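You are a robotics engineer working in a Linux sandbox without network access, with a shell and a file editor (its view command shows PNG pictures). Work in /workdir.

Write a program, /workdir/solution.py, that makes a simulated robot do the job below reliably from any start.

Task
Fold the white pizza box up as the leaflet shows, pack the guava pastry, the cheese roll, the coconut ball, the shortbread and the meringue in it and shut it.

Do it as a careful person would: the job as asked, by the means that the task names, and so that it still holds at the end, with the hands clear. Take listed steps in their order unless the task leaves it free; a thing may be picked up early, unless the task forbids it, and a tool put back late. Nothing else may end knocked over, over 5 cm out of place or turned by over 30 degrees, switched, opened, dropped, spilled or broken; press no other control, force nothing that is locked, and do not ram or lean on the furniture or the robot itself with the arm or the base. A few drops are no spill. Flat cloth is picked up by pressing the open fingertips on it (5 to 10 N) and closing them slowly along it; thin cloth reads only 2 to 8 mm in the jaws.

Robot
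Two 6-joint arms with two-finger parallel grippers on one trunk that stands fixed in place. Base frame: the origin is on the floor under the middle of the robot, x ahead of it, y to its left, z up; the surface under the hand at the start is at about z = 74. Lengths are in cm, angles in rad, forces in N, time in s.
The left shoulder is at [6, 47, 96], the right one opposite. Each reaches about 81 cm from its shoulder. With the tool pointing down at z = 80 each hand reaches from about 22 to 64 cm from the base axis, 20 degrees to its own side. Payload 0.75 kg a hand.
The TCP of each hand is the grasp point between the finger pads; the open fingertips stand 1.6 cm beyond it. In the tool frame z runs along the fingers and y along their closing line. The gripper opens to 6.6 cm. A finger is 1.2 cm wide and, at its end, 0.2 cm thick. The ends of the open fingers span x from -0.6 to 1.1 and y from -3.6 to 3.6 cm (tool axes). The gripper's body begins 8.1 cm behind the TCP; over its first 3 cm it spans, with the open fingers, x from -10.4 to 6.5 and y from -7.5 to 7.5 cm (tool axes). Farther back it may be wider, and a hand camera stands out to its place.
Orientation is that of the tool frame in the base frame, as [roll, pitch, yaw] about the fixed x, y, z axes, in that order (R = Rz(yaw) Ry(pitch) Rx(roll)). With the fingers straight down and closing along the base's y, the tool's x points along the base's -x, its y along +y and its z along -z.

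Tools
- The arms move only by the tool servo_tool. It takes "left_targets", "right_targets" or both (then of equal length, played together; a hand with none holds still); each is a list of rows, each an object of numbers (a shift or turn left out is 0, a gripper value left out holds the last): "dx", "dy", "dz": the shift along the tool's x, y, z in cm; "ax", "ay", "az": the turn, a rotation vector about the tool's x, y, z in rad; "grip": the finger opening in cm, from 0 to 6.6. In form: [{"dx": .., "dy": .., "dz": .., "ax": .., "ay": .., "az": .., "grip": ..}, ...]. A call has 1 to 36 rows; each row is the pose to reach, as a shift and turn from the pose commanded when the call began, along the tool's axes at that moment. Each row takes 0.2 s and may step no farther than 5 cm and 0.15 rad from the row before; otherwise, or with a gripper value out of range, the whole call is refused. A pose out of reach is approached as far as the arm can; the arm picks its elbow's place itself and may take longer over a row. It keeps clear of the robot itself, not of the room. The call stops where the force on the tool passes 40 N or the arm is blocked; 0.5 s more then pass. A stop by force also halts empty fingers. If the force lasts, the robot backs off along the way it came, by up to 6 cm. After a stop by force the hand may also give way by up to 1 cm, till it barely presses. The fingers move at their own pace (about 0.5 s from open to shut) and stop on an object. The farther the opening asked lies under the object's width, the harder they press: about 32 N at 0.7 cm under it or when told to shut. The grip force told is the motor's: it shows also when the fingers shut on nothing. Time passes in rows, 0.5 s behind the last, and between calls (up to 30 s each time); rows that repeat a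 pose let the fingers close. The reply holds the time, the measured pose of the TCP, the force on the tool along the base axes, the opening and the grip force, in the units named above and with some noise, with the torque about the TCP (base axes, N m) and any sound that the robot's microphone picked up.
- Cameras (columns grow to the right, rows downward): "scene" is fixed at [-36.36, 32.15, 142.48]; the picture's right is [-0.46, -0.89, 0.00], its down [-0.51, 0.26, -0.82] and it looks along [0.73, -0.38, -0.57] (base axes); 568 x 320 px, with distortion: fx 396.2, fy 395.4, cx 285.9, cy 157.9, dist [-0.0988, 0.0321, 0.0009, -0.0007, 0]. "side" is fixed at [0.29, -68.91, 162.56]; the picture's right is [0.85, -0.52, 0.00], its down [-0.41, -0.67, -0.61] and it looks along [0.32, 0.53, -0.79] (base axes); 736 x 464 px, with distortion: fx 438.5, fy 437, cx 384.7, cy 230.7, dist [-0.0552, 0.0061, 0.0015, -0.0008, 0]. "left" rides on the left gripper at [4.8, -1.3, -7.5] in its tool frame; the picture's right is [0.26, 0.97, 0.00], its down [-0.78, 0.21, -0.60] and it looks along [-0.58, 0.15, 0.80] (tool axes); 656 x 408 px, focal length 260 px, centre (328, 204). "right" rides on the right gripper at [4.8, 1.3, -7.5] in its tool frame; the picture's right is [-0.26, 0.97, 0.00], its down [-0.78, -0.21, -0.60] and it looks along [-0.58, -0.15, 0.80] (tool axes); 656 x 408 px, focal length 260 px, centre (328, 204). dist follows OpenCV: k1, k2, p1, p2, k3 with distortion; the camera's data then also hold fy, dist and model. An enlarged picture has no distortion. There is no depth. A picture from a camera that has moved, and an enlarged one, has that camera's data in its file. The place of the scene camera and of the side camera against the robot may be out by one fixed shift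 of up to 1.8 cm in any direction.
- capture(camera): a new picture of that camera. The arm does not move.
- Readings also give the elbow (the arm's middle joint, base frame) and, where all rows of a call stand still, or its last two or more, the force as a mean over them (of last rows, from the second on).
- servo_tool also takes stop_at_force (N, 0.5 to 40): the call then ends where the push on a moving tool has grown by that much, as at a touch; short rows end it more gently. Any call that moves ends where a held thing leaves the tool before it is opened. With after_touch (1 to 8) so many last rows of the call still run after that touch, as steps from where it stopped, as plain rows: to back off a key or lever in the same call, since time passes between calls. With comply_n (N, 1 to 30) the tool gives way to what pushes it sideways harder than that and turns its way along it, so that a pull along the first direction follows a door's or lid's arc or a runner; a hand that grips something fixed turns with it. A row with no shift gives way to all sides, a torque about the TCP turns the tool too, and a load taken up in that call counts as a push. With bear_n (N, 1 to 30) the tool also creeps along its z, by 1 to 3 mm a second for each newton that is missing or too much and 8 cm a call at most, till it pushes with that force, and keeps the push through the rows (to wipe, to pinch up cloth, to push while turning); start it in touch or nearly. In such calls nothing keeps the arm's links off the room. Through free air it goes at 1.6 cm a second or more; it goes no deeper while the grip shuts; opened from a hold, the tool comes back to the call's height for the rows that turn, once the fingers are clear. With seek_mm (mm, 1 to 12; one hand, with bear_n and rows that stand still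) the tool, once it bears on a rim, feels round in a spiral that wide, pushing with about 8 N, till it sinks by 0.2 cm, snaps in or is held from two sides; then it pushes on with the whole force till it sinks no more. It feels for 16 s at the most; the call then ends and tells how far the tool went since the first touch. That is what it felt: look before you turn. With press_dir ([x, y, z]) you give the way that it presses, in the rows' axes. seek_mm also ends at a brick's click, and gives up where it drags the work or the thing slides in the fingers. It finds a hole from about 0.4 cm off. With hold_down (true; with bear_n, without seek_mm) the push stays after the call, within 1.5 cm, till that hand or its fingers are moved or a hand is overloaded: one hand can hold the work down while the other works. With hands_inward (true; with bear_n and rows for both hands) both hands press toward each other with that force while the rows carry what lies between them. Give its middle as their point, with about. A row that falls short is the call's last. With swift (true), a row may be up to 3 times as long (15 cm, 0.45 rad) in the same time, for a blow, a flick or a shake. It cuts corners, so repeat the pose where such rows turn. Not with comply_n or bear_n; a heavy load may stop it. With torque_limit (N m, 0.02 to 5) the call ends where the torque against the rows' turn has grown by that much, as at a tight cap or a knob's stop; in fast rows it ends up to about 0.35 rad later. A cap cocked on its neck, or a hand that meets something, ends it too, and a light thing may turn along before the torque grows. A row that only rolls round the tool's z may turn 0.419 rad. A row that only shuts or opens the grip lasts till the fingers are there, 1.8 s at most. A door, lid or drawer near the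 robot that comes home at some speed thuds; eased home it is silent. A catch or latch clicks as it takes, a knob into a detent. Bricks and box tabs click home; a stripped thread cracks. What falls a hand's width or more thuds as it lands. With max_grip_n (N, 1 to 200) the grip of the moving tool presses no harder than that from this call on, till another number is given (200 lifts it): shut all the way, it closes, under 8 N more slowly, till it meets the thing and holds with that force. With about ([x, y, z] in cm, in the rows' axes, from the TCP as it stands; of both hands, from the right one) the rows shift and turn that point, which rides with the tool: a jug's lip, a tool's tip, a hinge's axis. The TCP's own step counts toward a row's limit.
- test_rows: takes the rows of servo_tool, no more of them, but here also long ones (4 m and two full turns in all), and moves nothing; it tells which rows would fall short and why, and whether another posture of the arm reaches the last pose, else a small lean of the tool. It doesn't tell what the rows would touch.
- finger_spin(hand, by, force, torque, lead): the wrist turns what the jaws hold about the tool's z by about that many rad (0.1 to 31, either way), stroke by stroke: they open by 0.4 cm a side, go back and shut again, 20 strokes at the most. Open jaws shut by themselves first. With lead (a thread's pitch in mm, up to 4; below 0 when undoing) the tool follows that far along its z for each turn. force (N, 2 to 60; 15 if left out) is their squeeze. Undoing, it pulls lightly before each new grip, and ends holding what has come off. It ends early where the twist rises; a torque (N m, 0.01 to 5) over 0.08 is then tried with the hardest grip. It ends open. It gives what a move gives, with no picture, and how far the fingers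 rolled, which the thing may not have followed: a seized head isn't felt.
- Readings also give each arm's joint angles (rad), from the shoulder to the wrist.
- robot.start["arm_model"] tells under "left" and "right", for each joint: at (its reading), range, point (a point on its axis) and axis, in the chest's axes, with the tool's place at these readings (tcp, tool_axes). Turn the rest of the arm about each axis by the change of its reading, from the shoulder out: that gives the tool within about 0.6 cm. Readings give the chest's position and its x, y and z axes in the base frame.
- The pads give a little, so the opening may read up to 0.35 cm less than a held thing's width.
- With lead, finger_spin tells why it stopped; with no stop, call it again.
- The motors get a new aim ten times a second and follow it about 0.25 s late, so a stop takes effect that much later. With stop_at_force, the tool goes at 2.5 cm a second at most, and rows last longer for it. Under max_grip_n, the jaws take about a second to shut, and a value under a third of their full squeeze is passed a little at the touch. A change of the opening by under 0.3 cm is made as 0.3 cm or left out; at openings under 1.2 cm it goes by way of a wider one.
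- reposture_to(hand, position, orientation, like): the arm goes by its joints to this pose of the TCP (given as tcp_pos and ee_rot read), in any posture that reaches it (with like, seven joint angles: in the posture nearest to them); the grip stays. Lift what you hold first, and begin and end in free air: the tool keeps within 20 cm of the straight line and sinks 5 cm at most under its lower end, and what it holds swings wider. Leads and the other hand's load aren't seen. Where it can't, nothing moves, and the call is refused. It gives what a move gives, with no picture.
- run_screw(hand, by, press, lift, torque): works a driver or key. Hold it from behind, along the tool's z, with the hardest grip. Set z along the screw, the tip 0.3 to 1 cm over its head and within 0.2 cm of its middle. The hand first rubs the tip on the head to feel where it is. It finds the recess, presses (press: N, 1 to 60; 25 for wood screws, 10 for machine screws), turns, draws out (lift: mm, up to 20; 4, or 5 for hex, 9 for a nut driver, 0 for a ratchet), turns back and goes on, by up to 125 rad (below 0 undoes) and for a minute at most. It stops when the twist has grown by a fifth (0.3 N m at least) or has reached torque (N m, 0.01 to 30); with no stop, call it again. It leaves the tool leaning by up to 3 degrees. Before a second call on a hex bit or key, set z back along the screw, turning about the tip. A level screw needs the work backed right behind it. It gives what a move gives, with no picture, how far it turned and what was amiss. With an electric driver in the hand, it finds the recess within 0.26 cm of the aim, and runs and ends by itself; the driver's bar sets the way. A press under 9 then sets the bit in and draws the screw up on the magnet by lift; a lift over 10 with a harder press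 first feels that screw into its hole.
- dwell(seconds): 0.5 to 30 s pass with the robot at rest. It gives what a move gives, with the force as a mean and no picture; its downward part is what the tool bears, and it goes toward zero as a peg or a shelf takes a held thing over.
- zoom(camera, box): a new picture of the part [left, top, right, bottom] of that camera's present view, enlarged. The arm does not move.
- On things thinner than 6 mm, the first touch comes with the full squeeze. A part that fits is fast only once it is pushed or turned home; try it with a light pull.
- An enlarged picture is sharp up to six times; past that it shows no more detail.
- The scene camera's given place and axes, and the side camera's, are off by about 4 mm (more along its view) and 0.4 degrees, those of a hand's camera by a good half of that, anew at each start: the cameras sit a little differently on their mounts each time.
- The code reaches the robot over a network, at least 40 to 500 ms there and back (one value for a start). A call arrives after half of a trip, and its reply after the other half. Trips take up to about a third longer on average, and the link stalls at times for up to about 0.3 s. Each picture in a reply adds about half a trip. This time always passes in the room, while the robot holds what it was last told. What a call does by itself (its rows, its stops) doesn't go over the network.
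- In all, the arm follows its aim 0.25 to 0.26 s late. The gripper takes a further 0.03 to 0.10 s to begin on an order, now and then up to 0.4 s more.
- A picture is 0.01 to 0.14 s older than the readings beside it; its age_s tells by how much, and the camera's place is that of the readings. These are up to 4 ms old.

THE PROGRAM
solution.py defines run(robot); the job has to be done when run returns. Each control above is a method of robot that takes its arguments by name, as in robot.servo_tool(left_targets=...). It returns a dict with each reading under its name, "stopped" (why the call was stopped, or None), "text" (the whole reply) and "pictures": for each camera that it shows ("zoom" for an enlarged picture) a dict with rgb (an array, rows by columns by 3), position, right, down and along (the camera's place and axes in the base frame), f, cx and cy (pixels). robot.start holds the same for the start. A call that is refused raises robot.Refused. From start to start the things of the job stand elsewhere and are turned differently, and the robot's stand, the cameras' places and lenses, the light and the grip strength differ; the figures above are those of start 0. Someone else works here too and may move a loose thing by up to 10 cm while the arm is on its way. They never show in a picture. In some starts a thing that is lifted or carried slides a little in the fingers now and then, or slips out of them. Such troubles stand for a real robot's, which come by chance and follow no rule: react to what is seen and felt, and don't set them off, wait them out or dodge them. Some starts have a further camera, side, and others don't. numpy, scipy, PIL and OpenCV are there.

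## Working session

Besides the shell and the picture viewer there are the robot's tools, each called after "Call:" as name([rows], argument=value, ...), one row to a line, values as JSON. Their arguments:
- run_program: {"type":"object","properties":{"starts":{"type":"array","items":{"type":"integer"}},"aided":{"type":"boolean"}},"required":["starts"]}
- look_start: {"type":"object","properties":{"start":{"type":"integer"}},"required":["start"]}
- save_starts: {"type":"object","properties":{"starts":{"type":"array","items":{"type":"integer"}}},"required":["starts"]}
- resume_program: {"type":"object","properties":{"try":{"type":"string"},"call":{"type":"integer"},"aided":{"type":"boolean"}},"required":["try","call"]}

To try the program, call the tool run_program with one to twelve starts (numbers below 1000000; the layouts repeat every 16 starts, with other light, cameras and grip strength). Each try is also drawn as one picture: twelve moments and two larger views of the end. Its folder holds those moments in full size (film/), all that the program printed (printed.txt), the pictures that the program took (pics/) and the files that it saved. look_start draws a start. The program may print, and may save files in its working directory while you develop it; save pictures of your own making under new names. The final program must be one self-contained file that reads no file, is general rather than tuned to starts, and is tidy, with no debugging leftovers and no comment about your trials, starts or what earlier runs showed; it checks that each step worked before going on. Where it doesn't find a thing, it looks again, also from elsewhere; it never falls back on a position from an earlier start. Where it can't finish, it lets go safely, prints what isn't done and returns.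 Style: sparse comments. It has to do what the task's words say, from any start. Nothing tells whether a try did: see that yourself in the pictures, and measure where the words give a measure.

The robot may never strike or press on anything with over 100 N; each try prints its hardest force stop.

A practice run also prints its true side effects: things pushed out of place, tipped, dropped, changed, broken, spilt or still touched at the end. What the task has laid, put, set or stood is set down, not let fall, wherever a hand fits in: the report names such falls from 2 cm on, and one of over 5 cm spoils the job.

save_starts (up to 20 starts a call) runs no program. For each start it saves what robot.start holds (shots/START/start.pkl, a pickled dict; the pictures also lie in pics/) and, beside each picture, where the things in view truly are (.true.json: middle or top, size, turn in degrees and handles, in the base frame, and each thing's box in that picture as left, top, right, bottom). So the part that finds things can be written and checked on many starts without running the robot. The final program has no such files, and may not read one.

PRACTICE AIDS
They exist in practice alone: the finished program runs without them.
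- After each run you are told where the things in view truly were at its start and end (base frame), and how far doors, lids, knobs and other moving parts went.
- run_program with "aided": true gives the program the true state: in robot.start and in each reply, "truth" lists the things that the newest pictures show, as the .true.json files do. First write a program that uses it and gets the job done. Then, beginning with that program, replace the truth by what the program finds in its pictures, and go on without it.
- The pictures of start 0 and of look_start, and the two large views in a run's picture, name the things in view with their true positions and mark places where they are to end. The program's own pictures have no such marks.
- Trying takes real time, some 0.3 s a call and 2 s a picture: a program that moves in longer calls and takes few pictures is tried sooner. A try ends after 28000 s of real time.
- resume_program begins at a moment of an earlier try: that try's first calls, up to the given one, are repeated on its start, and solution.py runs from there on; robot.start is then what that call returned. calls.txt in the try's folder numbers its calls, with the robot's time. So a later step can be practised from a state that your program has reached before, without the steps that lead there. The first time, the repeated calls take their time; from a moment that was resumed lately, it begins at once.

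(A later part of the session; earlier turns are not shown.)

```bash
cd /workdir && cat dev/rig.py dev/scene.py
```

```text
from paint import *
import re
import time

FOLDS = [n for n in PANELS if n != 'base']
CAL = {'right': slice(0, 15), 'left': slice(15, 30)}
BOX, FOLD = slice(30, 33), slice(33, 33 + len(FOLDS))


def sample(img, uv):
    uv = uv.astype(np.float32)
    return cv2.remap(img, uv[..., 0], uv[..., 1], cv2.INTER_LINEAR, borderMode=cv2.BORDER_REPLICATE)


def finger_edges(opening):
    rows = []
    a, b = np.array([0.8, opening / 2 + 0.015, 1.6]), np.array([-0.21, opening / 2 + 0.015, 1.6])
    for s in (1, -1):
        for p, d, u in ((a, b - a, np.linspace(0.25, 0.75, 6)),
                        (b, [-1.747, 0.471, -5], np.linspace(0.08, 0.85, 14)),
                        (a + [0, 0.15, 0], [0.989, 2.234, -5], np.linspace(0.08, 0.6, 12))):
            rows.append(np.c_[p + np.outer(u, d), np.tile(d, (len(u), 1))] * [1, s, 1, 1, s, 1])
    return np.vstack(rows)


def finger_mask(view, mount, opening, loaded=False):
    mask = np.zeros((view.h, view.w), np.uint8)
    if loaded:
        uv = view.project(mount, [(x, y * opening / 2, z) for x in (-3, 3.6) for y in (-1, 1) for z in (-0.8, 2)])
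        cv2.fillConvexPoly(mask, cv2.convexHull(uv.astype(np.int32)), 1)
    for s in (1, -1):
        pts = [(x, s * (opening / 2 + y), z) for z, xs, ys in
               ((1.6, (-0.21, 0.8), (0, 0.2)), (-3.0, (-1.85, 1.75), (0.4, 2.3)),
                (-5.0, (-2.7, 2.5), (0.6, 3.1)), (-7.5, (-2.7, 2.0), (0.6, 3.1)))
               for x in xs for y in ys]
        uv = np.clip(view.project(mount, pts), -3000, 3000)
        cv2.fillConvexPoly(mask, cv2.convexHull(uv.astype(np.int32)), 1)
    return cv2.dilate(mask, np.ones((7, 7), np.uint8))


class Edges:
    """Edge strengths of a picture along given normals."""

    def __init__(self, view):
        rgb = cv2.GaussianBlur(view.rgb.astype(np.float32), (0, 0), 0.7)
        white = rgb.min(2)
        top = np.percentile(white, 98)
        self.view = view
        self.white = (white / top).astype(np.float32)
        dark = (rgb.max(2) < 0.3 * top).astype(np.uint8)
        dark = cv2.morphologyEx(dark, cv2.MORPH_OPEN, np.ones((7, 7), np.uint8))
        self.hidden = np.float32(view.hidden | cv2.dilate(dark, np.ones((3, 3), np.uint8)))

    def profile(self, uv, n, kind, reach):
        s = np.arange(-reach - 2, reach + 2.01, 0.5)
        pts = uv[:, None] + s[None, :, None] * n[:, None]
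        w = sample(self.white, pts)
        inner, outer = w[:, 2:-6], w[:, 6:-2]
        g = (inner - outer) / np.maximum(np.maximum(inner, outer), 0.4)
        g = np.where(kind[:, None] == 0, g, abs(g) * 2)
        seen = (sample(self.hidden, pts[:, 4:-4]) < 0.1) & self.view.inside(pts[:, 4:-4])
        return s[4:-4], np.where(seen & (w[:, :-8] > 0.3), np.minimum(g, 0.35) + 0.05 * g, 0)

    def match(self, uv, n, kind, reach):
        s, g = self.profile(uv, n, kind, reach)
        k = np.clip((g * np.exp(-0.5 * (s / reach) ** 2)).argmax(1), 1, len(s) - 2)
        r = np.arange(len(k))
        wide = sample(self.white, uv[:, None] + (s[k][:, None] + np.arange(-2.5, 2.6, 0.5))[..., None] * n[:, None])
        slope = wide[:, :-1] - wide[:, 1:]
        slope = np.maximum(slope * np.sign(slope[:, 3:7].sum(1))[:, None], 0) ** 2 + 1e-9
        off = s[k] + slope @ np.arange(-2.25, 2.3, 0.5) / slope.sum(1)
        return off, g[r, k] > 0.08


class Rig:
    def __init__(self, robot):
        self.robot = robot
        self.arms = {s: Arm(s, robot.start) for s in CAL}
        self.x = np.zeros(FOLD.stop)
        arm = [0.02, 0.01, 0.01, 0.06, 0.06, 0.06] + [0.2] * 3 + [0.004] * 3
        self.P = np.diag(np.square(arm + [0.01, 0.01, 0.3] + arm + [1.0, 1.0, 0.3] + [1.5, 1.5, 0.05] + [0.1] * len(FOLDS)))
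        self.reply = robot.start
        self.load = None
        self.clicks = 0
        self.mounted = set()

    def box(self, x=None):
        bx, by, turn = (self.x if x is None else x)[BOX]
        return frame(rv([0, 0, turn]), [bx, by, TABLE])

    @property
    def folds(self):
        return dict(zip(FOLDS, self.x[FOLD]))

    def expect(self, name, angle, spread):
        i = FOLD.start + FOLDS.index(name)
        self.x[i] = angle
        self.P[i, :] = self.P[:, i] = 0
        self.P[i, i] = spread ** 2

    def loosen(self, shift, turn):
        self.P[BOX, BOX] += np.diag([shift, shift, turn]) ** 2

    def store(self, x, P):
        self.x, self.P = x, (P + P.T) / 2
        for s, arm in self.arms.items():
            arm.cal = x[CAL[s]]

    def eye(self, view, x):
        return inv(self.box(x)) @ self.arms[view.side].camera(x[CAL[view.side]], view.q)

    def camera(self, view):
        return self.box() @ self.eye(view, self.x)

    def shot(self, side):
        view, arm = View(self.robot.capture(camera=side)['pictures'][side]), self.arms[side]
        if side not in self.mounted and arm.opening > 6 and self.fit_mount(side, view):
            self.mounted.add(side)
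        return self.label(side, view)

    def label(self, side, view):
        arm = self.arms[side]
        view.side, view.q = side, arm.q.copy()
        view.hidden = finger_mask(view, nudge(MOUNT[side], arm.cal[6:12]), arm.opening, self.load == side)
        view.edges, view.evidence = Edges(view), Evidence(view)
        return view

    def fit_mount(self, side, view):
        arm, part = self.arms[side], slice(CAL[side].start + 6, CAL[side].start + 12)
        E = finger_edges(arm.opening)
        value = cv2.GaussianBlur(view.rgb.astype(np.float32).max(2), (0, 0), 0.6)
        d, prior = self.x[part].copy(), np.linalg.inv(self.P[part, part])
        for reach in (16, 8, 4, 3):
            def pixels(d, pts=E[:, :3]):
                return view.project(nudge(MOUNT[side], d), pts)
            uv = pixels(d)
            t = pixels(d, E[:, :3] + 0.01 * E[:, 3:]) - uv
            n = np.c_[t[:, 1], -t[:, 0]] / np.linalg.norm(t, axis=1)[:, None]
            core = np.repeat(pixels(d, [[0, s * (arm.opening / 2 + 0.5), -1] for s in (1, -1)]), len(E) // 2, 0)
            n *= np.sign(((uv - core) * n).sum(1))[:, None]
            s = np.arange(-reach - 1, reach + 1.01, 0.25)
            p = sample(value, uv[:, None] + s[None, :, None] * n[:, None])
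            g = np.where(p[:, :-8] < 110, p[:, 8:] - p[:, :-8], 0)
            ok = (g.max(1) > 30) & view.inside(uv)
            target = uv + s[4:-4][g.argmax(1)][:, None] * n
            for _ in range(3):
                e = ((pixels(d) - target) * n).sum(1)
                J = np.stack([((pixels(d + h) - pixels(d)) * n).sum(1) / 1e-4 for h in 1e-4 * np.eye(6)], 1)
                scale = max(0.6, reach / 5)
                w = ok / (scale ** 2 + e ** 2) * 0.3
                H = J.T @ (J * w[:, None]) + prior
                d = d - np.linalg.solve(H, J.T @ (w * e) + prior @ (d - self.x[part]))
        if (ok & (abs(e) < 1)).sum() < 30:
            return False
        self.x[part] = d
        self.P[part, part] = np.linalg.inv(H) + np.diag([0.03] * 3 + [0.0] * 3) ** 2
        self.store(self.x, self.P)
        return True

    def fit(self, views, guess, P, reaches):
        """Fit the box to pictures, from a guess; gives the new state, its covariance and how well it matches."""
        k, eyes = 6 * len(views), [self.eye(v, self.x) for v in views]
        m = k + len(FOLDS)

        def offsets(x):
            return np.concatenate([gap(e, self.eye(v, x)) for e, v in zip(eyes, views)])

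        def unpack(y, i):
            return nudge(eyes[i], y[6 * i:6 * i + 6]), dict(zip(FOLDS, guess[FOLD] + y[k:]))

        G = np.zeros((m, len(self.x)))
        G[k:, FOLD] = np.eye(len(FOLDS))
        for i in np.r_[CAL[views[0].side], BOX]:
            G[:k, i] = offsets(self.x + 1e-5 * (np.arange(len(self.x)) == i)) / 1e-5
        S = G @ P @ G.T + np.diag(([0.04] * 3 + [0.0015] * 3) * len(views) + [0.3] * len(FOLDS)) ** 2
        prior, y = np.linalg.inv(S), np.r_[offsets(guess), np.zeros(len(FOLDS))]
        free = [j for j in range(k, m) if S[j, j] > 0.5]

        def measure(i, view, reach):
            index, local, uv, n, kind = visible_edges(view, *unpack(y, i))
            if len(index) < 10:
                return np.zeros((0, m + 2))
            off, found = view.edges.match(uv, n, kind, reach)

            def misfit(y):
                pose, folds = unpack(y, i)
                return ((view.project(pose, place_samples(panel_frames(folds), index, local)) - uv) * n).sum(1) - off

            e, J = misfit(y), np.zeros((len(uv), m))
            for j in [*range(6 * i, 6 * i + 6), *free]:
                J[:, j] = (misfit(y + 1e-4 * np.eye(m)[j]) - e) / 1e-4
            return np.c_[e, found * np.where(kind == 0, 0.3, 0.15), J]

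        for reach in reaches:
            rows = np.vstack([measure(i, view, reach) for i, view in enumerate(views)])
            if not len(rows):
                return None
            e, trust, J = rows[:, 0], rows[:, 1], rows[:, 2:]
            scale, step = max(0.7, reach / 4), np.zeros(m)
            for _ in range(5):
                w = trust / (1 + ((e + J @ step) / scale) ** 2) ** 2 / scale ** 2
                H = J.T @ (J * w[:, None]) + prior
                step = -np.linalg.solve(H, J.T @ (w * e) + prior @ y)
            y, e = y + step, e + J @ step
        gain, surprise, folds = P @ G.T @ prior, y @ prior @ y, unpack(y, 0)[1]
        poses = [unpack(y, i)[0] for i in range(len(views))]
        scores, shares, missing = zip(*(v.evidence.weigh(Canvas(v).add(pose, folds)) for v, pose in zip(views, poses)))
        return dict(x=np.r_[self.x[:FOLD.start], guess[FOLD]] + gain @ y, P=P - gain @ (S - np.linalg.inv(H)) @ gain.T, before=P,
                    score=sum(scores) - 3 * surprise, share=np.mean(shares), missing=sum(missing, []), surprise=surprise,
                    count=((trust > 0) & (abs(e) < 1.5)).sum(), poses=poses, folds=folds)

    def plan(self, arm, path, speed=2.5, spin=0.11):
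        """Rows of joint angles, opening and push through (pose, opening[, push]) points."""
        rows, q, last, grip, push = [], arm.aim, arm.pose(arm.aim), arm.grip, arm.push
        for T, opening, *more in path:
            d = gap(last, T)
            load = more[0] if more else np.zeros(6)
            opening = grip if opening is None else opening
            n = max(1, int(np.ceil(max(np.linalg.norm(d[:3]) / speed, np.linalg.norm(d[3:]) / spin,
                                       np.linalg.norm((load - push)[:3]) / 7) - 0.01)))
            u0 = 0.0
            for end in np.arange(1, n + 1) / n:
                while u0 < end:
                    u = end
                    ahead, miss = arm.solve(nudge(last, d * u), q)
                    parts = np.ceil(abs(ahead - q).max() / (1.6 * spin))
                    if parts > 1:
                        u = u0 + (end - u0) / parts
                        ahead, miss = arm.solve(nudge(last, d * u), q)
                    if miss > 0.1 or not arm.allows(ahead) or len(rows) > 400:
                        raise OutOfReach(f'{arm.side} hand: {T[:3, 3].round(1)}')
                    q, u0 = ahead, u
                    rows.append((q, grip + (opening - grip) * u, push + (load - push) * u))
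            last, grip, push = T, opening, load
        return rows

    def targets(self, arm, rows):
        """Rows for the robot, each joint led by its friction band and by the push wanted."""
        out, before = [], np.eye(4)
        for q, grip, push in rows:
            lead = arm.lead(q, push)
            arm.way = np.clip(arm.way + (q + lead - arm.aim - arm.led) / np.radians(0.15), -1, 1)
            T = arm.chain(q + lead + arm.bias + arm.band * arm.way)[0]
            arm.aim, arm.grip, arm.push, arm.led = q, grip, push, lead
            step = gap(before, inv(arm.sent) @ T)
            before = nudge(before, step / max(1.0, np.linalg.norm(step[:3]) / 4.9, np.linalg.norm(step[3:]) / 0.147))
            out.append(dict(zip(('dx', 'dy', 'dz', 'ax', 'ay', 'az', 'grip'), map(float, [*gap(np.eye(4), before), np.clip(grip, 0, 6.6)]))))
        return out + out[-1:], arm.sent @ before

    def send(self, plans, onward=True, **options):
        """Play joint rows. A stop relaxes both arms; if card merely slid out of the jaws, they go on."""
        first, total = 0, max(len(p) for p in plans.values())
        while first < total:
            holds = {s: [(a.aim, a.grip, a.push)] * 2 for s, a in self.arms.items() if s not in plans and a.push.any()}
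            calls = {s: self.targets(self.arms[s], [rows[min(k, len(rows) - 1)] for k in range(first, min(first + 34, total))])
                     for s, rows in plans.items()}
            self.reply = self.robot.servo_tool(**{s + '_targets': c[0] for s, c in calls.items()}, **options)
            self.clicks += self.reply['text'].count('click')
            for side, arm in self.arms.items():
                arm.read(self.reply)
                arm.sent = calls[side][1] if side in calls else arm.sent
            if not self.reply['stopped'] and 'out of reach' not in self.reply['text']:
                first += 34
                continue
            for side in self.arms if self.reply['stopped'] else plans:
                self.arms[side].settle()
            slid = re.search(r'row (\d+) .*held thing left', self.reply['text'])
            if slid and holds:
                self.send(holds)
            if not (slid and onward):
                return False
            first = max(first + 1, min(first + int(slid[1]), first + 34, total - 2))
        return True

    def move(self, side, path, speed=2.5, spin=0.11, **options):
        return self.send({side: self.plan(self.arms[side], path, speed, spin)}, **options)

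    def route(self, side, poses, opening=None, straight=True):
        """Straight lines or the joints' own arcs through free air, the wrist turning within its range."""
        arm = self.arms[side]
        path, q = [], arm.aim
        for T in poses:
            goal = arm.posture(T)
            if goal is None:
                raise OutOfReach(f'{side} hand: {T[:3, 3].round(1)}')
            p0 = arm.pose(q)[:3, 3]
            n = int(abs(goal - q)[3:].max() / 0.5 if straight else abs(goal - q).max() / 0.1) + 1
            for u in np.arange(1, n + 1) / n:
                P = arm.pose(q + u * (goal - q))
                path.append((frame(P[:3, :3], p0 + u * (T[:3, 3] - p0)) if straight else P, opening))
            q = goal
        return path

    def travel(self, side, poses, opening=None, speed=3.8):
        arm = self.arms[side]
        try:
            rows = self.plan(arm, self.route(side, poses, opening), speed, 0.125)
        except OutOfReach:
            rows = self.plan(arm, self.route(side, poses, opening, False), speed, 0.125)
        ok = self.send({side: rows})
        if ok:
            self.learn(side)
        return ok

    def learn(self, side):
        """In free air, what is left between aim and reading is the servo's own error."""
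        arm = self.arms[side]
        for j in range(6):
            h = np.array([1.0, arm.way[j]])
            P = arm.doubt[j] + np.diag(np.radians([0.08, 0.02]) ** 2)
            gain = P @ h / (h @ P @ h + np.radians(0.12) ** 2)
            arm.bias[j], arm.band[j] = [arm.bias[j], arm.band[j]] + gain * (arm.aim[j] - arm.q[j])
            arm.doubt[j] = P - np.outer(gain, h @ P)
        arm.band = np.clip(arm.band, 0.001, 0.02)

    def error(self, side):
        arm = self.arms[side]
        return gap(arm.pose(arm.aim), arm.pose())


class OutOfReach(Exception):
    pass
from rig import *

CELL = 0.5
GRID = np.stack(np.meshgrid(np.arange(5, 90, CELL), np.arange(-100, 60, CELL), indexing='ij'), -1)


def cells(P):
    ij = np.clip(((P[..., :2] - GRID[0, 0]) / CELL).round().astype(int), 0, np.array(GRID.shape[:2]) - 1)
    return ij[..., 0], ij[..., 1]


def surfaces(view):
    """Masks of white card and of the bare teal table."""
    r, g, b = np.moveaxis(balanced(view), 2, 0)
    low, high = np.minimum(np.minimum(r, g), b), np.maximum(np.maximum(r, g), b)
    return (low > 0.55) & (low > 0.82 * high), (g > 0.17) & (r < 0.89 * g) & (b < 1.16 * g) & (b > 0.75 * g)


def on_table(view, pose, masks, z=TABLE):
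    """Picture masks laid out on the table's grid."""
    P = np.dstack([GRID, np.full(GRID.shape[:2], z)])
    uv = view.project(pose, P)
    seen = view.inside(uv) & ((P - pose[:3, 3]) @ pose[:3, 2] > 3)
    return [seen & (sample(m.astype(np.float32), uv) > 0.5) for m in masks]


def locate(rig, view, folds, turns):
    """Best place and turn for the box's outline in one picture."""
    pose, box = rig.camera(view), rig.box()
    white, _ = surfaces(view)
    free = view.hidden == 0
    white, free = on_table(view, pose, [white & free, free])
    vote = np.pad(np.where(white, 1.0, -1.0) * free, 100).astype(np.float32)
    F, eye, best = panel_frames(folds), pose[:3, 3], (-np.inf,)
    for turn in turns:
        shape = np.zeros((201, 201), np.uint8)
        for name, (_, _, _, poly) in PANELS.items():
            P = apply(box @ frame(rv(UP * turn)) @ F[name], np.c_[poly, np.zeros(len(poly))])
            P = eye + (P - eye) * ((eye[2] - TABLE) / np.maximum(eye[2] - P[:, 2:], 3))
            cv2.fillPoly(shape, [np.round((P - box[:3, 3])[:, 1::-1] / CELL + 100).astype(np.int32)], 1)
        outer, inner = (cv2.morphologyEx(shape, op, np.ones((7, 7), np.uint8)) for op in (cv2.MORPH_DILATE, cv2.MORPH_ERODE))
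        weight = (0.3 * shape + 2.0 * shape - inner - outer).astype(np.float32)
        score = cv2.matchTemplate(vote, weight, cv2.TM_CCORR) * (GRID[..., 0] < 60)
        i = np.unravel_index(score.argmax(), score.shape)
        best = max(best, (score[i] * CELL ** 2, *GRID[i], rig.x[BOX][2] + turn))
    return np.array(best[1:])
```

```bash
cd /workdir && cat lg.py && cat dev/dbg.py && cat bak/driver.py && ls runs | grep 063 && grep -nE "^(DONE|TROUBLE)" runs/063_start109/log.txt runs/063_start96/log.txt | cut -c1-150
```

```text
import sys,re
run,a,b=sys.argv[1],int(sys.argv[2]),int(sys.argv[3]); keep=sys.argv[4].split(',') if len(sys.argv)>4 else None; skip=sys.argv[5].split(',') if len(sys.argv)>5 else []
n=0
for l in open(f'/workdir/runs/{run}/log.txt'):
    m=re.search(r'#(\d+)',l); n=int(m.group(1)) if m else n
    if not a<=n<=b or any(l.strip().startswith(k) for k in skip): continue
    l=l.rstrip()
    if keep: l=re.sub(r' ([a-z]+)([+-]?)=[-0-9!]+',lambda m:m.group(0) if m.group(1) in keep else '',l)
    l=re.sub(r' t\d+ ',' ',l); l=re.sub(r'\) \([^)]*\) e',') e',l) if re.search(r'w-?0\.0',l) else l
    l=l.replace('-0.0','0').replace(' 0.0 0.0)',')').replace(' 0.1 0.0)',')').replace('0.0','0'); l=re.sub(r' +',' ',l)
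    print(l[:230])
from rig import *
import pickle
from PIL import Image
np.set_printoptions(precision=2,suppress=True,linewidth=200)
NAMES={'front wall':'front','wall top':'top','inner wall':'inner','back wall':'back','lid':'lid','lid flap':'flap','left side':'side+','right side':'side-','left front ear':'fear+','right front ear':'fear-','left back ear':'bear+','right back ear':'bear-','left lid wing':'wing+','right lid wing':'wing-'}
def tbox(truth):
    for t in truth:
        if t['name']=='white pizza box': return np.array([*t['centre'][:2],np.radians((t['yaw']%360)-180)]),t['centre'][2],t['tilt']
    return None
def tfolds(truth): return {NAMES[t['name'][16:]]:t['now'] for t in truth if 'now' in t and t['name'][16:] in NAMES}
def draw(view,pose,folds={},k=1):
    im=cv2.resize(view.rgb,None,fx=k,fy=k,interpolation=cv2.INTER_CUBIC)
    idx,loc,uv,n,kind=visible_edges(view,pose,folds)
    for p,c in zip(uv,kind): cv2.circle(im,(int((p[0]+.5)*k*8-4),int((p[1]+.5)*k*8-4)),6,[(255,0,0),(0,0,255),(255,0,255)][c],-1,cv2.LINE_AA,3)
    return im
LOG=None
def log(*a):
    global LOG
    LOG=LOG or open('log.txt','w')
    print(*a,file=LOG,flush=True)
def state(g,tag='',side='right'):
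    tr=g.reply.get('truth',[]); b=tbox(tr); B=g.box(); a=g.arms[side]
    log(f'{tag:10s} t={g.reply["clock"]:.0f} tip',apply(inv(B),a.pose()[:3,3]),'err',B[:3,:3].T@g.error(side)[:3],'F',B[:3,:3].T@a.force,'w',a.opening,g.reply[side+'_grip_force'],
        'box',b and (b[0][:2],round(np.degrees(b[0][2])),b[1],b[2]),{k:v for k,v in tfolds(tr).items() if abs(v)>0.5},[l for l in g.reply['text'].split('\n') if 'sound' in l or 'heard' in l or 'click' in l] or '')
def snap(g,cam,at,half=16,name=None):
    v=View(g.robot.start['pictures'][cam]) if not hasattr(g,'cams') else g.cams[cam]
    p=apply(g.box(),at); u=v.project(v.pose,p); r=v.K[0,0]*half/np.linalg.norm(p-v.pose[:3,3]); ry=r*v.h/v.w
    return g.robot.zoom(camera=cam,box=[int(max(0,u[0]-r)),int(max(0,u[1]-ry)),int(min(v.w,u[0]+r)),int(min(v.h,u[1]+ry))])
def hand(g,p,yaw=0,tilt=(0,0,0)):
    return g.box()@frame(rv(np.radians(tilt))@rv([0,0,np.radians(yaw)])@DOWN,p)
def calibrate(g,truth):
    g.x[BOX]=tbox(truth)[0]
    for k,(p,yaw,tilt) in enumerate((([0,-4,18],0,(0,0,0)),([-2,-12,12],90,(0,0,0)),([-6,0,8],90,(10,25,0)),([4,8,9],-90,(-15,-15,0)),([-4,-4,8],0,(0,0,0)))):
        g.travel('right',hand(g,p,yaw,tilt),6.6)
        v=g.picture('right')
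        if k==0: log('mount',g.fit_mount('right',v),g.x[6:9])
        ok=g.look('right',v); f=g.seen[1]
        log(ok,f['count'],round(f['share'],2),round(f['surprise'],1),'dq',np.degrees(g.x[:6]),g.x[6:9],g.x[14:15],g.x[BOX],'qerr',np.degrees(g.arms['right'].q-g.arms['right'].aim),g.arms['right'].way,g.error('right')[:3])

class Counted:
    def __init__(s,robot,n=0): s._r=robot; s.n=n; s.start=robot.start; s.Refused=robot.Refused
    def __getattr__(s,k):
        f=getattr(s._r,k)
        def call(**kw):
            s.n+=1
            return f(**kw)
        return call
def ckpt(g,name):
    d={k:v for k,v in g.__dict__.items() if k not in('robot','seen')}
    d.setdefault('cams',{c:View(p) for c,p in g.robot.start['pictures'].items() if c in CAM})
    pickle.dump((g.robot.n,d),open(f'ck_{name}.pkl','wb')); log('CKPT',name,'call',g.robot.n)
def restore(robot,run,name,cls=None):
    import glob
    n,d=pickle.load(open(glob.glob(f'/workdir/runs/{run}*/ck_{name}.pkl')[0],'rb'))
    cls=cls or Rig; g=cls.__new__(cls); g.__dict__.update(d); g.robot=Counted(robot,n); g.store(g.x,g.P); return g
def state(g,tag='',side='right'):
    tr=g.reply.get('truth',[]); b=tbox(tr); B=g.box(); a=g.arms[side]; T=inv(B)@a.pose()
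    known={'clock','chest position','chest axes'}
    extra=[l for l in g.reply['text'].split('\n') if not l.startswith(('left_','right_','clock','chest','right joints','left joints'))]
    log(f'{tag:9s} #{getattr(g.robot,"n",0)} tips',apply(T,[0,a.opening/2,0]),apply(T,[0,-a.opening/2,0]),'err',(B[:3,:3].T@g.error(side)[:3]).round(1),'F',(B[:3,:3].T@a.force).round(0),'w',a.opening,g.reply[side+'_grip_force'],
        'box',b and (*b[0][:2].tolist(),round(np.degrees(b[0][2])),b[1],b[2]),{k:round(v,1) for k,v in tfolds(tr).items() if abs(v)>0.25},extra or '')
def state(g,tag='',side='right'):
    tr=g.reply.get('truth',[]); b=tbox(tr); B=g.box(); a=g.arms[side]; T=inv(B)@a.pose()
    extra=[l[:70] for l in g.reply['text'].split('\n') if not l.startswith(('left_','right_','clock','chest','right joints','left joints','stops so far'))]
    log(f'{tag:9s} #{getattr(g.robot,"n",0)} t{g.reply["clock"]:.0f} tips',apply(T,[0.,a.opening/2,0]),apply(T,[0.,-a.opening/2,0]),'err',(B[:3,:3].T@g.error(side)[:3]).round(1),'F',(B[:3,:3].T@a.force).round(0),'w',a.opening,g.reply[side+'_grip_force'],
        'box',b and (*b[0][:2].tolist(),round(np.degrees(b[0][2])),b[1],b[2]),{k:round(v,1) for k,v in tfolds(tr).items() if abs(v)>0.25},extra or '')
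def pinch(g,c,u,a,w,back=0.5,z=0.28,grip=None,yaw=None,roll=0):
    """inner tip 'back' behind crease point c, outward direction u, tilt a"""
    u=np.array([*u,0.]); R=rv(np.cross(u,UP)*np.radians(a))
    p=np.array([*c,z])-back*u+R@u*w/2
    yaw=(0 if abs(u[1])>0.5 else 90) if yaw is None else yaw
    return g.box()@frame(R@rv(u*np.radians(roll))@rv([0,0,np.radians(yaw)])@DOWN,p),w if grip is None else grip
def sync(g):
    b=tbox(g.reply.get('truth',[]))
    if b: g.x[BOX][:2]=b[0][:2]+g.off if hasattr(g,'off') else b[0][:2]
    if b and abs(g.x[BOX][2]-b[0][2])>0.01: g.x[BOX][2]=b[0][2]
def fold(g,n): return tfolds(g.reply.get('truth',[])).get(n,np.nan)
_state=state
def state(g,tag='',side='right'):
    _state(g,tag,side); save(g)
def save(g):
    if not hasattr(g,'cams'): g.cams={c:View(p) for c,p in g.robot.start['pictures'].items() if c in CAM}
    for v in g.cams.values(): v.rgb=None
    d={k:v for k,v in g.__dict__.items() if k not in('robot','seen','trace','reply')}
    pickle.dump((g.robot.n,d),open(f'ck_{g.robot.n}.pkl','wb'))
_restore=restore
def restore(robot,run,name,cls=None):
    g=_restore(robot,run,name,cls); g.reply=robot.start; return g
def corner(L,th):
    t=np.radians(th); return np.array([L*np.cos(t)+0.14*np.sin(t),0.14+L*np.sin(t)-0.14*np.cos(t)])
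def stuck(L,d,th0,phi0,th):
    I=np.array([-d,0.28]); p=np.radians(phi0); s=(corner(L,th0)-I)@[-np.sin(p),np.cos(p)]
    v=corner(L,th)-I; phi=np.arctan2(v[1],v[0])-np.arcsin(s/np.linalg.norm(v))
    return np.degrees(phi),np.sqrt(v@v-s*s)-0.094*max(s,0)
SPOT={'side+':((11.15,0),(1,0),4.8),'side-':((-11.15,0),(-1,0),4.8),'wing+':((10.65,-25),(1,0),4.05),'wing-':((-10.65,-25),(-1,0),4.05),'flap':((0,-32.78),(0,-1),4.12),'inner':((0,15.14),(0,1),4.58)}
def restore(robot,run,name,cls=None):
    g=_restore(robot,run,name,cls); g.reply=robot.start
    for a in g.arms.values():
        if not hasattr(a,'push'): a.push=np.zeros(6); a.led=np.zeros(6)
    return g
DATA=[]
def rec(g,side='right'):
    a=g.arms[side]
    DATA.append((a.aim+a.led+a.bias+a.band*a.way,a.q,a.force,np.array(g.reply[side+'_ft_torque']),a.chain(a.q)[1],a.way.copy(),a.push,g.reply['stopped']))
    pickle.dump(DATA,open('data.pkl','wb'))

def _state(g,tag='',side='right'):
    tr=g.reply.get('truth',[]); b=tbox(tr); B=g.box(); a=g.arms[side]; T=inv(B)@a.pose()
    extra=[l[:110] for l in g.reply['text'].split('\n') if l and not l.startswith(('left_','right_','clock','chest','right joints','left joints','stops so far'))]
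    f=lambda v,n=1:'('+' '.join(f'{x:.{n}f}' for x in v)+')'
    log(f'{tag:9s} #{getattr(g.robot,"n",0)} t{g.reply["clock"]:.0f} {side[0]}',f(apply(T,[0.,a.opening/2,0])),f(apply(T,[0.,-a.opening/2,0])),'e'+f(B[:3,:3].T@g.error(side)[:3]),'F'+f(B[:3,:3].T@a.force,0),f'w{a.opening:.2f}/{g.reply[side+"_grip_force"]:.0f}',
        'box'+f([*b[0][:2],np.degrees(b[0][2]),b[1]-74.1,b[2]]) if b else '',' '.join(f'{k}={v:.0f}' for k,v in tfolds(tr).items() if abs(v)>2),*extra)
class Timeout(BaseException): pass
class Counted:
    def __init__(s,robot,n=0,limit=3600): s._r=robot; s.n=n; s.start=robot.start; s.Refused=robot.Refused; s.until=time.time()+limit
    def __getattr__(s,k):
        f=getattr(s._r,k)
        def call(**kw):
            if time.time()>s.until: raise Timeout()
            s.n+=1
            return f(**kw)
        return call

def shrink(x,P=None):
    k=np.r_[0:30,42:59] if len(x)==59 else np.arange(len(x))
    return x[k],None if P is None else P[np.ix_(k,k)]
def restore(robot,run,name,cls=None):
    import glob
    n,d=pickle.load(open(glob.glob(f'/workdir/runs/{run}*/ck_{name}.pkl')[0],'rb'))
    g=cls.__new__(cls); cls.__init__(g,robot); g.__dict__.update(d); g.robot=Counted(robot,n); g.store(*shrink(g.x,g.P)); g.reply=robot.start; return g
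import sys; sys.path[:0]=['/workdir/dev','/workdir/exp']
from tracing import *
from job import *
def run(robot):
    g=traced(Job)(Counted(robot))
    guard(lambda: log('LEFT',g.work()))
063_start100
063_start101
063_start102
063_start103
063_start108
063_start109
063_start110
063_start111
063_start96
063_start97
063_start98
063_start99
runs/063_start109/log.txt:13:DONE finding the box #12 t23 r (7.7 7.6 9.7) (6.5 1.1 9.8) e(0.0 0.1 -0.2) F(5 5 -1) w6.60/0 box(28.2 -24.5 8.0 0.0 0.0) 
runs/063_start109/log.txt:50:DONE folding the sides up #73 t200 r (-15.6 -0.2 8.2) (-9.1 -0.2 8.2) e(0.1 -0.3 -0.1) F(-5 0 0) w6.55/0 box(42.6 -44.0 5
runs/063_start109/log.txt:78:DONE folding the ears in #126 t321 r (-8.2 12.1 7.8) (-4.3 6.8 7.2) e(0.0 -0.1 -0.1) F(-0 -2 -4) w6.60/0 box(37.5 -35.3 -
runs/063_start109/log.txt:110:DONE raising the front wall #176 t474 r (0.2 10.9 10.3) (0.2 4.3 10.3) e(-0.0 -0.0 -0.0) F(-2 -2 1) w6.59/0 box(37.1 -39
runs/063_start109/log.txt:156:DONE rolling the front wall in #248 t625 r (-3.3 8.4 16.9) (-3.3 1.8 16.9) e(0.1 0.2 -0.1) F(5 6 0) w6.60/0 box(36.5 -22
runs/063_start109/log.txt:228:DONE creasing the wings and the flap #369 t970 r (-4.6 -6.9 6.5) (-9.5 -11.2 7.4) e(0.1 0.0 0.0) F(0 -1 -4) w6.60/0 box(
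runs/063_start109/log.txt:239:DONE raising the lid #387 t1018 r (-2.1 -2.7 26.6) (-1.9 -9.3 26.7) e(-0.4 -0.0 -0.3) F(5 6 2) w6.59/0 box(32.2 -10.8 -3
runs/063_start109/log.txt:291:DONE packing the pastries #473 t1184 r (-5.3 -1.5 18.7) (0.2 -5.1 18.7) e(-0.2 -0.2 -0.1) F(5 5 -0) w6.60/0 box(32.2 -10
runs/063_start109/log.txt:313:TROUBLE shutting the lid: Unfinished('the box is not to be seen') #506 t1268 r (-6.2 -1.8 28.9) (-6.0 -8.3 28.9) e(-0.2 
runs/063_start109/log.txt:319:TROUBLE shutting the lid: Unfinished('the box is not to be seen') #518 t1297 r (-6.2 -1.5 28.9) (-6.0 -8.0 28.9) e(-0.2 
runs/063_start109/log.txt:325:TROUBLE shutting the lid: Unfinished('the box is not to be seen') #530 t1326 r (-6.3 -1.7 29.1) (-6.1 -8.2 29.1) e(-0.3 
runs/063_start96/log.txt:13:DONE finding the box #12 t27 r (-3.8 8.4 10.2) (-1.1 2.4 10.2) e(-0.1 0.1 0.2) F(2 7 -1) w6.59/0 box(34.7 -21.6 -23.0 0.0 
runs/063_start96/log.txt:55:DONE folding the sides up #82 t237 r (-16.0 0.0 8.4) (-9.4 0.0 8.3) e(0.0 0.1 0.1) F(-6 -3 1) w6.56/0 box(44.2 -28.6 1.0 0
runs/063_start96/log.txt:77:DONE folding the ears in #124 t345 r (-8.2 12.1 7.8) (-4.4 6.8 7.2) e(0.0 -0.1 -0.1) F(0 -0 -4) w6.59/0 box(41.6 -28.2 0.0
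runs/063_start96/log.txt:106:DONE raising the front wall #167 t486 r (0.2 10.6 10.2) (0.1 4.1 10.2) e(-0.1 0.1 -0.1) F(-7 -4 -0) w6.58/0 box(41.8 -32.
runs/063_start96/log.txt:153:DONE rolling the front wall in #240 t666 r (-3.8 8.1 17.0) (-3.8 1.5 16.9) e(-0.0 0.0 -0.1) F(5 7 0) w6.56/0 box(37.0 -21
runs/063_start96/log.txt:212:DONE creasing the wings and the flap #335 t978 r (-4.2 -6.9 7.4) (-7.9 -12.4 8.0) e(0.2 0.1 0.1) F(2 2 -4) w6.59/0 box(42
runs/063_start96/log.txt:222:DONE raising the lid #354 t1036 r (-1.8 -3.4 27.2) (-1.8 -10.0 27.2) e(-0.3 -0.0 0.2) F(5 6 2) w6.59/0 box(32.1 -9.2 1.0 
runs/063_start96/log.txt:276:DONE packing the pastries #443 t1230 r (-5.0 -1.6 18.0) (0.4 -5.3 18.1) e(-0.1 -0.2 -0.7) F(-4 -6 -2) w6.59/0 box(32.1 -9
runs/063_start96/log.txt:338:TROUBLE shutting the lid: Unfinished('the lid does not stay shut') #537 t1511 r (-6.5 2.1 26.8) (-6.5 -4.5 26.8) e(-0.3 -
runs/063_start96/log.txt:344:TROUBLE shutting the lid: Unfinished('the box is not to be seen') #549 t1542 r (-6.3 -5.9 28.8) (-6.2 -12.5 28.8) e(-0.1 
runs/063_start96/log.txt:365:DONE shutting the lid #584 t1634 r (-6.1 3.8 26.9) (-6.0 -2.7 26.9) e(-0.3 -0.1 -0.1) F(-3 -9 -4) w6.48/0 box(32.7 -5.3 0
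```

```bash
cd /workdir && cat dev/model.py | head -120; cat dev/paint.py
```

```text
import copy
import numpy as np
import cv2
from scipy.spatial.transform import Rotation as Rot

THICK = 0.28
UP = np.array([0.0, 0.0, 1.0])


def rv(v):
    return Rot.from_rotvec(v).as_matrix()


def rvec(R):
    return Rot.from_matrix(R).as_rotvec()


def frame(R=np.eye(3), p=(0, 0, 0)):
    T = np.eye(4)
    T[:3, :3], T[:3, 3] = R, p
    return T


def apply(T, P):
    return np.asarray(P, float) @ T[:3, :3].T + T[:3, 3]


def both(half):
    return half + [(-x, y) for x, y in half[::-1]]


def make_panels():
    """name: (parent, point on the crease, way the panel lies from it, flat outline)"""
    p = {
        'base': (None, (0, 0), (0, 1), both([(11.15, -9.65), (11.15, 9.65)])),
        'front': ('base', (0, 9.65), (0, 1), both([(11.25, 9.65), (11.25, 14.45)])),
        'top': ('front', (0, 14.45), (0, 1), both([(10.87, 14.45), (10.85, 15.14)])),
        'inner': ('top', (0, 15.14), (0, 1), both([(10.85, 15.14), (10.55, 19.72)])),
        'back': ('base', (0, -9.65), (0, -1), both([(11.15, -14.45), (11.15, -9.65)])),
        'lid': ('back', (0, -14.45), (0, -1), both([(10.7, -32.78), (10.7, -14.45)])),
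        'flap': ('lid', (0, -32.78), (0, -1), both([(9.03, -36.9), (10.22, -32.78)])),
    }
    wing = [(10.7, -32.22), (14.7, -30.7), (14.7, -19.55), (13.95, -18.0), (13.1, -16.75),
            (12.25, -15.85), (11.45, -15.3), (10.7, -15.12)]
    front_ear = [(11.45, 9.32), (15.73, 9.32), (15.73, 13.27), (14.7, 15.3), (11.45, 15.3)]
    back_ear = [(11.45, -14.95), (14.75, -14.95), (15.73, -12.95), (15.73, -9.32), (11.45, -9.32)]
    side = [(11.15, -9.38), (15.95, -9.38), (15.95, 9.38), (11.15, 9.38)]
    for s, n in ((1, '+'), (-1, '-')):
        def put(poly):
            return [(s * x, y) for x, y in poly[::s]]
        p['side' + n] = ('base', (s * 11.15, 0), (s, 0), put(side))
        p['fear' + n] = ('side' + n, (s * 13.6, 9.32), (0, 1), put(front_ear))
        p['bear' + n] = ('side' + n, (s * 13.6, -9.32), (0, -1), put(back_ear))
        p['wing' + n] = ('lid', (s * 10.65, -23.6), (s, 0), put(wing))
    return p


PANELS = make_panels()
SLOTS = [[(s * x, y) for x, y in [(4.34, 8.75), (4.34, 9.2), (7.96, 9.2), (7.96, 8.75)][::s]]
         for s in (1, -1)]
TWISTS = {name: np.array([[0, 0, -u, 0], [0, 0, -v, 0], [u, v, 0, -u * x - v * y], [0, 0, 0, 0]])
          for name, (_, (x, y), (u, v), _) in PANELS.items()}


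def family(name):
    """A panel and all that hang on it."""
    return [name] + [n for child, v in PANELS.items() if v[0] == name for n in family(child)]


def panel_frames(folds):
    """Where each panel's flat coordinates lie in the box frame, for folds in degrees."""
    F = {'base': frame(p=(0, 0, THICK / 2))}
    for name, (parent, *_) in PANELS.items():
        if parent:
            a, K = np.radians(folds.get(name, 0.0)), TWISTS[name]
            F[name] = F[parent] @ (np.eye(4) + np.sin(a) * K + (1 - np.cos(a)) * K @ K)
    return F


def make_prisms():
    out = {}
    for name, (_, _, _, poly) in PANELS.items():
        a = np.array(poly)
        d = np.roll(a, -1, 0) - a
        n = np.c_[d[:, 1], -d[:, 0], 0 * d[:, 0]] / np.linalg.norm(d, axis=1)[:, None]
        out[name] = (np.vstack([UP, -UP, n]), np.r_[THICK / 2, THICK / 2, (n[:, :2] * a).sum(1)])
    return out


PRISMS = make_prisms()


def cast(F, eye, rays):
    """Depth, panel number and face normal where each ray meets the box."""
    depth = np.full(len(rays), np.inf)
    which = np.full(len(rays), -1)
    face = np.zeros(len(rays), int)
    normal = np.zeros((len(rays), 3))
    for k, (name, (n, d)) in enumerate(PRISMS.items()):
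        n = n @ F[name][:3, :3].T
        gap = d + n @ (F[name][:3, 3] - eye)
        rate = rays @ n.T
        t = gap / np.where(abs(rate) < 1e-9, 1e-9, rate)
        entry = np.where(rate < 0, t, -np.inf)
        near, far = entry.max(1), np.where(rate >= 0, t, np.inf).min(1)
        hit = (near < far) & (near > 0) & (near < depth)
        depth[hit], which[hit], face[hit] = near[hit], k, entry.argmax(1)[hit]
        normal[hit] = n[face[hit]]
    return depth, which, face, normal


def make_samples(step=0.45):
    names, pts, outs, slot = [], [], [], []
    polys = [(n, v[3], False) for n, v in PANELS.items()] + [('base', s, True) for s in SLOTS]
    for name, poly, is_slot in polys:
        a = np.array(poly)
        for p, q in zip(a, np.roll(a, -1, 0)):
            length = np.linalg.norm(q - p)
            n = max(1, int(length / step))
            for u in (np.arange(n) + 0.5) / n:
from arm import *

NAMES = list(PANELS)
ROLL = ('front', 'top', 'inner')


def cut_edges(name):
    """The sides of a panel's outline that are not creases, as pairs of ends."""
    a = np.array(PANELS[name][3])
    ends = np.stack([a, np.roll(a, -1, 0)], 1)
    creases = [v for n, v in PANELS.items() if v[0] and name in (n, v[0])]
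    return ends[[all(abs((e - point) @ way).max() > 0.12 for _, point, way, _ in creases) for e in ends]]


CUTS = {name: cut_edges(name) for name in PANELS}


def in_front(P):
    """The part of a polygon that lies before the camera."""
    if P[:, 2].min() >= 1:
        return P
    out = []
    for a, b in zip(P, np.roll(P, -1, 0)):
        out += [a] * int(a[2] >= 1)
        if (a[2] >= 1) != (b[2] >= 1):
            out.append(a + (b - a) * (1 - a[2]) / (b[2] - a[2]))
    return np.array(out).reshape(-1, 3)


class Canvas:
    """The box as a camera would see it: 2k + 1 where the face of panel k shows, 2k + 2 on its cut edges."""

    def __init__(self, view):
        self.K, self.back = view.K, np.linalg.inv(view.K)
        self.label, self.near = (np.zeros((view.h, view.w), kind) for kind in (np.uint8, np.float32))
        self.normals = np.zeros((2 * len(PANELS) + 1, 3))

    def copy(self):
        new = copy.copy(self)
        new.label, new.near, new.normals = self.label.copy(), self.near.copy(), self.normals.copy()
        return new

    def add(self, pose, folds, names=NAMES):
        F, to_eye, rolled = panel_frames(folds), inv(pose), sum(folds[n] for n in ROLL) > 262
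        for name in names:
            if not (rolled and name.startswith('fear')):
                self.panel(name, to_eye @ F[name], 2 * NAMES.index('top' if rolled and name in ROLL else name) + 1)
        return self

    def panel(self, name, T, k):
        eye = -T[:3, 3] @ T[:3, :3]
        half = T[:3, 2] * np.copysign(THICK / 2, eye[2])
        flat = np.array(PANELS[name][3]) @ T[:3, :2].T + T[:3, 3]
        solid = np.vstack([in_front(flat + half), in_front(flat - half)])
        self.normals[k] = half / (THICK / 2)
        if len(solid) < 3:
            return
        uv = (solid / solid[:, 2:]) @ self.K[:2].T
        low = np.maximum(np.floor(uv.min(0)), 0).astype(int)
        high = np.minimum(np.ceil(uv.max(0)) + 1, self.label.shape[::-1]).astype(int)
        if (high <= low).any():
            return
        patch = np.zeros((high - low)[::-1], np.uint8)
        cv2.fillConvexPoly(patch, cv2.convexHull(np.round(8 * (uv - low)).astype(np.int32)), k, shift=3)
        for a, b in CUTS[name]:
            if (b - a)[0] * (eye[1] - a[1]) < (b - a)[1] * (eye[0] - a[0]):
                A, B = np.array([a, b]) @ T[:3, :2].T + T[:3, 3]
                P = in_front(np.array([A + half, B + half, B - half, A - half]))
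                if len(P):
                    cv2.fillConvexPoly(patch, np.round(8 * ((P / P[:, 2:]) @ self.K[:2].T - low)).astype(np.int32), k + 1, shift=3)
        nearest, farthest = 1 / solid[:, 2].min(), 1 / solid[:, 2].max()
        near = np.full(patch.shape, nearest, np.float32)
        if abs(eye[2]) > 0.3:
            a, b, c = half @ self.back / (half @ (T[:3, 3] + half))
            near = np.add.outer(np.float32(b * np.arange(low[1], high[1]) + c), np.float32(a * np.arange(low[0], high[0])))
            np.clip(near, farthest, nearest, out=near)
        box = np.s_[low[1]:high[1], low[0]:high[0]]
        shows = (patch > 0) & (near > self.near[box])
        np.copyto(self.label[box], patch, where=shows)
        np.copyto(self.near[box], near, where=shows)


def balanced(view, blur=1.0):
    """The picture scaled so that the white card reads 1 in each colour."""
    rgb = cv2.GaussianBlur(view.rgb.astype(np.float32), (0, 0), blur)
    low = rgb.min(2)
    bright = (low > np.percentile(low, 90)) & (low < 250)
    return rgb / np.maximum(np.median(rgb[bright], 0) if bright.sum() > 500 else np.full(3, 255, np.float32), 60)


def ramp(x, low, high):
    return np.clip((x - low) / (high - low), 0, 1)


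class Evidence:
    """What a picture says for and against a painted box, by its colours and its sharp edges."""

    def __init__(self, view):
        self.shape = view.hidden.shape
        rgb = balanced(view, 0.8)
        r, g, b = np.moveaxis(rgb, 2, 0)
        shown = 1 - np.float32(view.hidden)
        lit = ramp(rgb.max(2), 0.1, 0.25)
        teal, brown = ramp((g - r) / (g + 0.05), 0.08, 0.2), ramp((r - b) / (r + 0.05), 0.15, 0.3)
        card = ramp(rgb.min(2), 0.25, 0.4) * (1 - teal) * (1 - brown)
        self.face = np.float32(shown * (0.3 * card - lit * np.maximum(teal, 0.5 * brown)))
        self.cut = np.float32(shown * lit * (2 * brown - teal))
        dx, dy = (np.int16(cv2.Sobel(np.log(r + 0.15), cv2.CV_32F, *k) * 350) for k in ((1, 0), (0, 1)))
        beside = cv2.dilate(card, np.ones((5, 5), np.uint8)) * shown
        edge = np.float32((cv2.Canny(dx, dy, 45, 70, L2gradient=True) > 0) * ramp(np.hypot(dx, dy, dtype=float), 45, 200) * beside)
        self.spots = np.flatnonzero(edge > 0.05)
        self.weights = edge.ravel()[self.spots]
        self.shown = np.float32(shown * cv2.dilate(lit, np.ones((3, 3), np.uint8)))
        self.lack = self.shown * (1 - np.minimum(1, 2.5 * spread(edge)))

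    def weigh(self, canvas):
        """A score, the share of the painted edges that the picture bears out, and the panels that it doesn't."""
        label, n = canvas.label, canvas.normals
        sharp = 0.25 * ramp(1 - n @ n.T, 0.1, 0.7)
        sharp[::2] = sharp[:, ::2] = 0.5
        sharp[0, 1::2] = sharp[1::2, 0] = 1
        sharp[0, ::2] = sharp[::2, 0] = 0.25
        border = np.zeros(self.shape, np.uint8)
        border[:-1, :-1] = (label[:-1, :-1] != label[1:, :-1]) | (label[:-1, :-1] != label[:-1, 1:])
        at, flat = np.flatnonzero(border.view(bool)), label.ravel()
        pair = np.array([flat[at], np.where(flat[at + 1] != flat[at], flat[at + 1], flat[at + self.shape[1]])])
        lack, due = (sharp[pair[0], pair[1]] * m.ravel()[at] for m in (self.lack, self.shown))
        met = np.minimum(1, spread(np.float32(border)).ravel()[self.spots])
        faces = label & 1
        area = cv2.sumElems(cv2.copyTo(self.face, faces))[0] + cv2.sumElems(cv2.copyTo(self.cut, label * (1 - faces)))[0]
        score = self.weights @ (met - 0.5 * (1 - met) * faces.ravel()[self.spots]) - lack.sum() + 0.1 * area
        excess = np.bincount((pair.ravel() + 1) // 2, np.tile(lack - 0.35 * due, 2), len(NAMES) + 1)[2:]
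        return score, 1 - lack.sum() / max(1.0, due.sum()), [NAMES[i + 1] for i in np.argsort(-excess) if excess[i] > 12]


def spread(edges):
    return cv2.GaussianBlur(edges, (7, 7), 1.5) * 3.8
```

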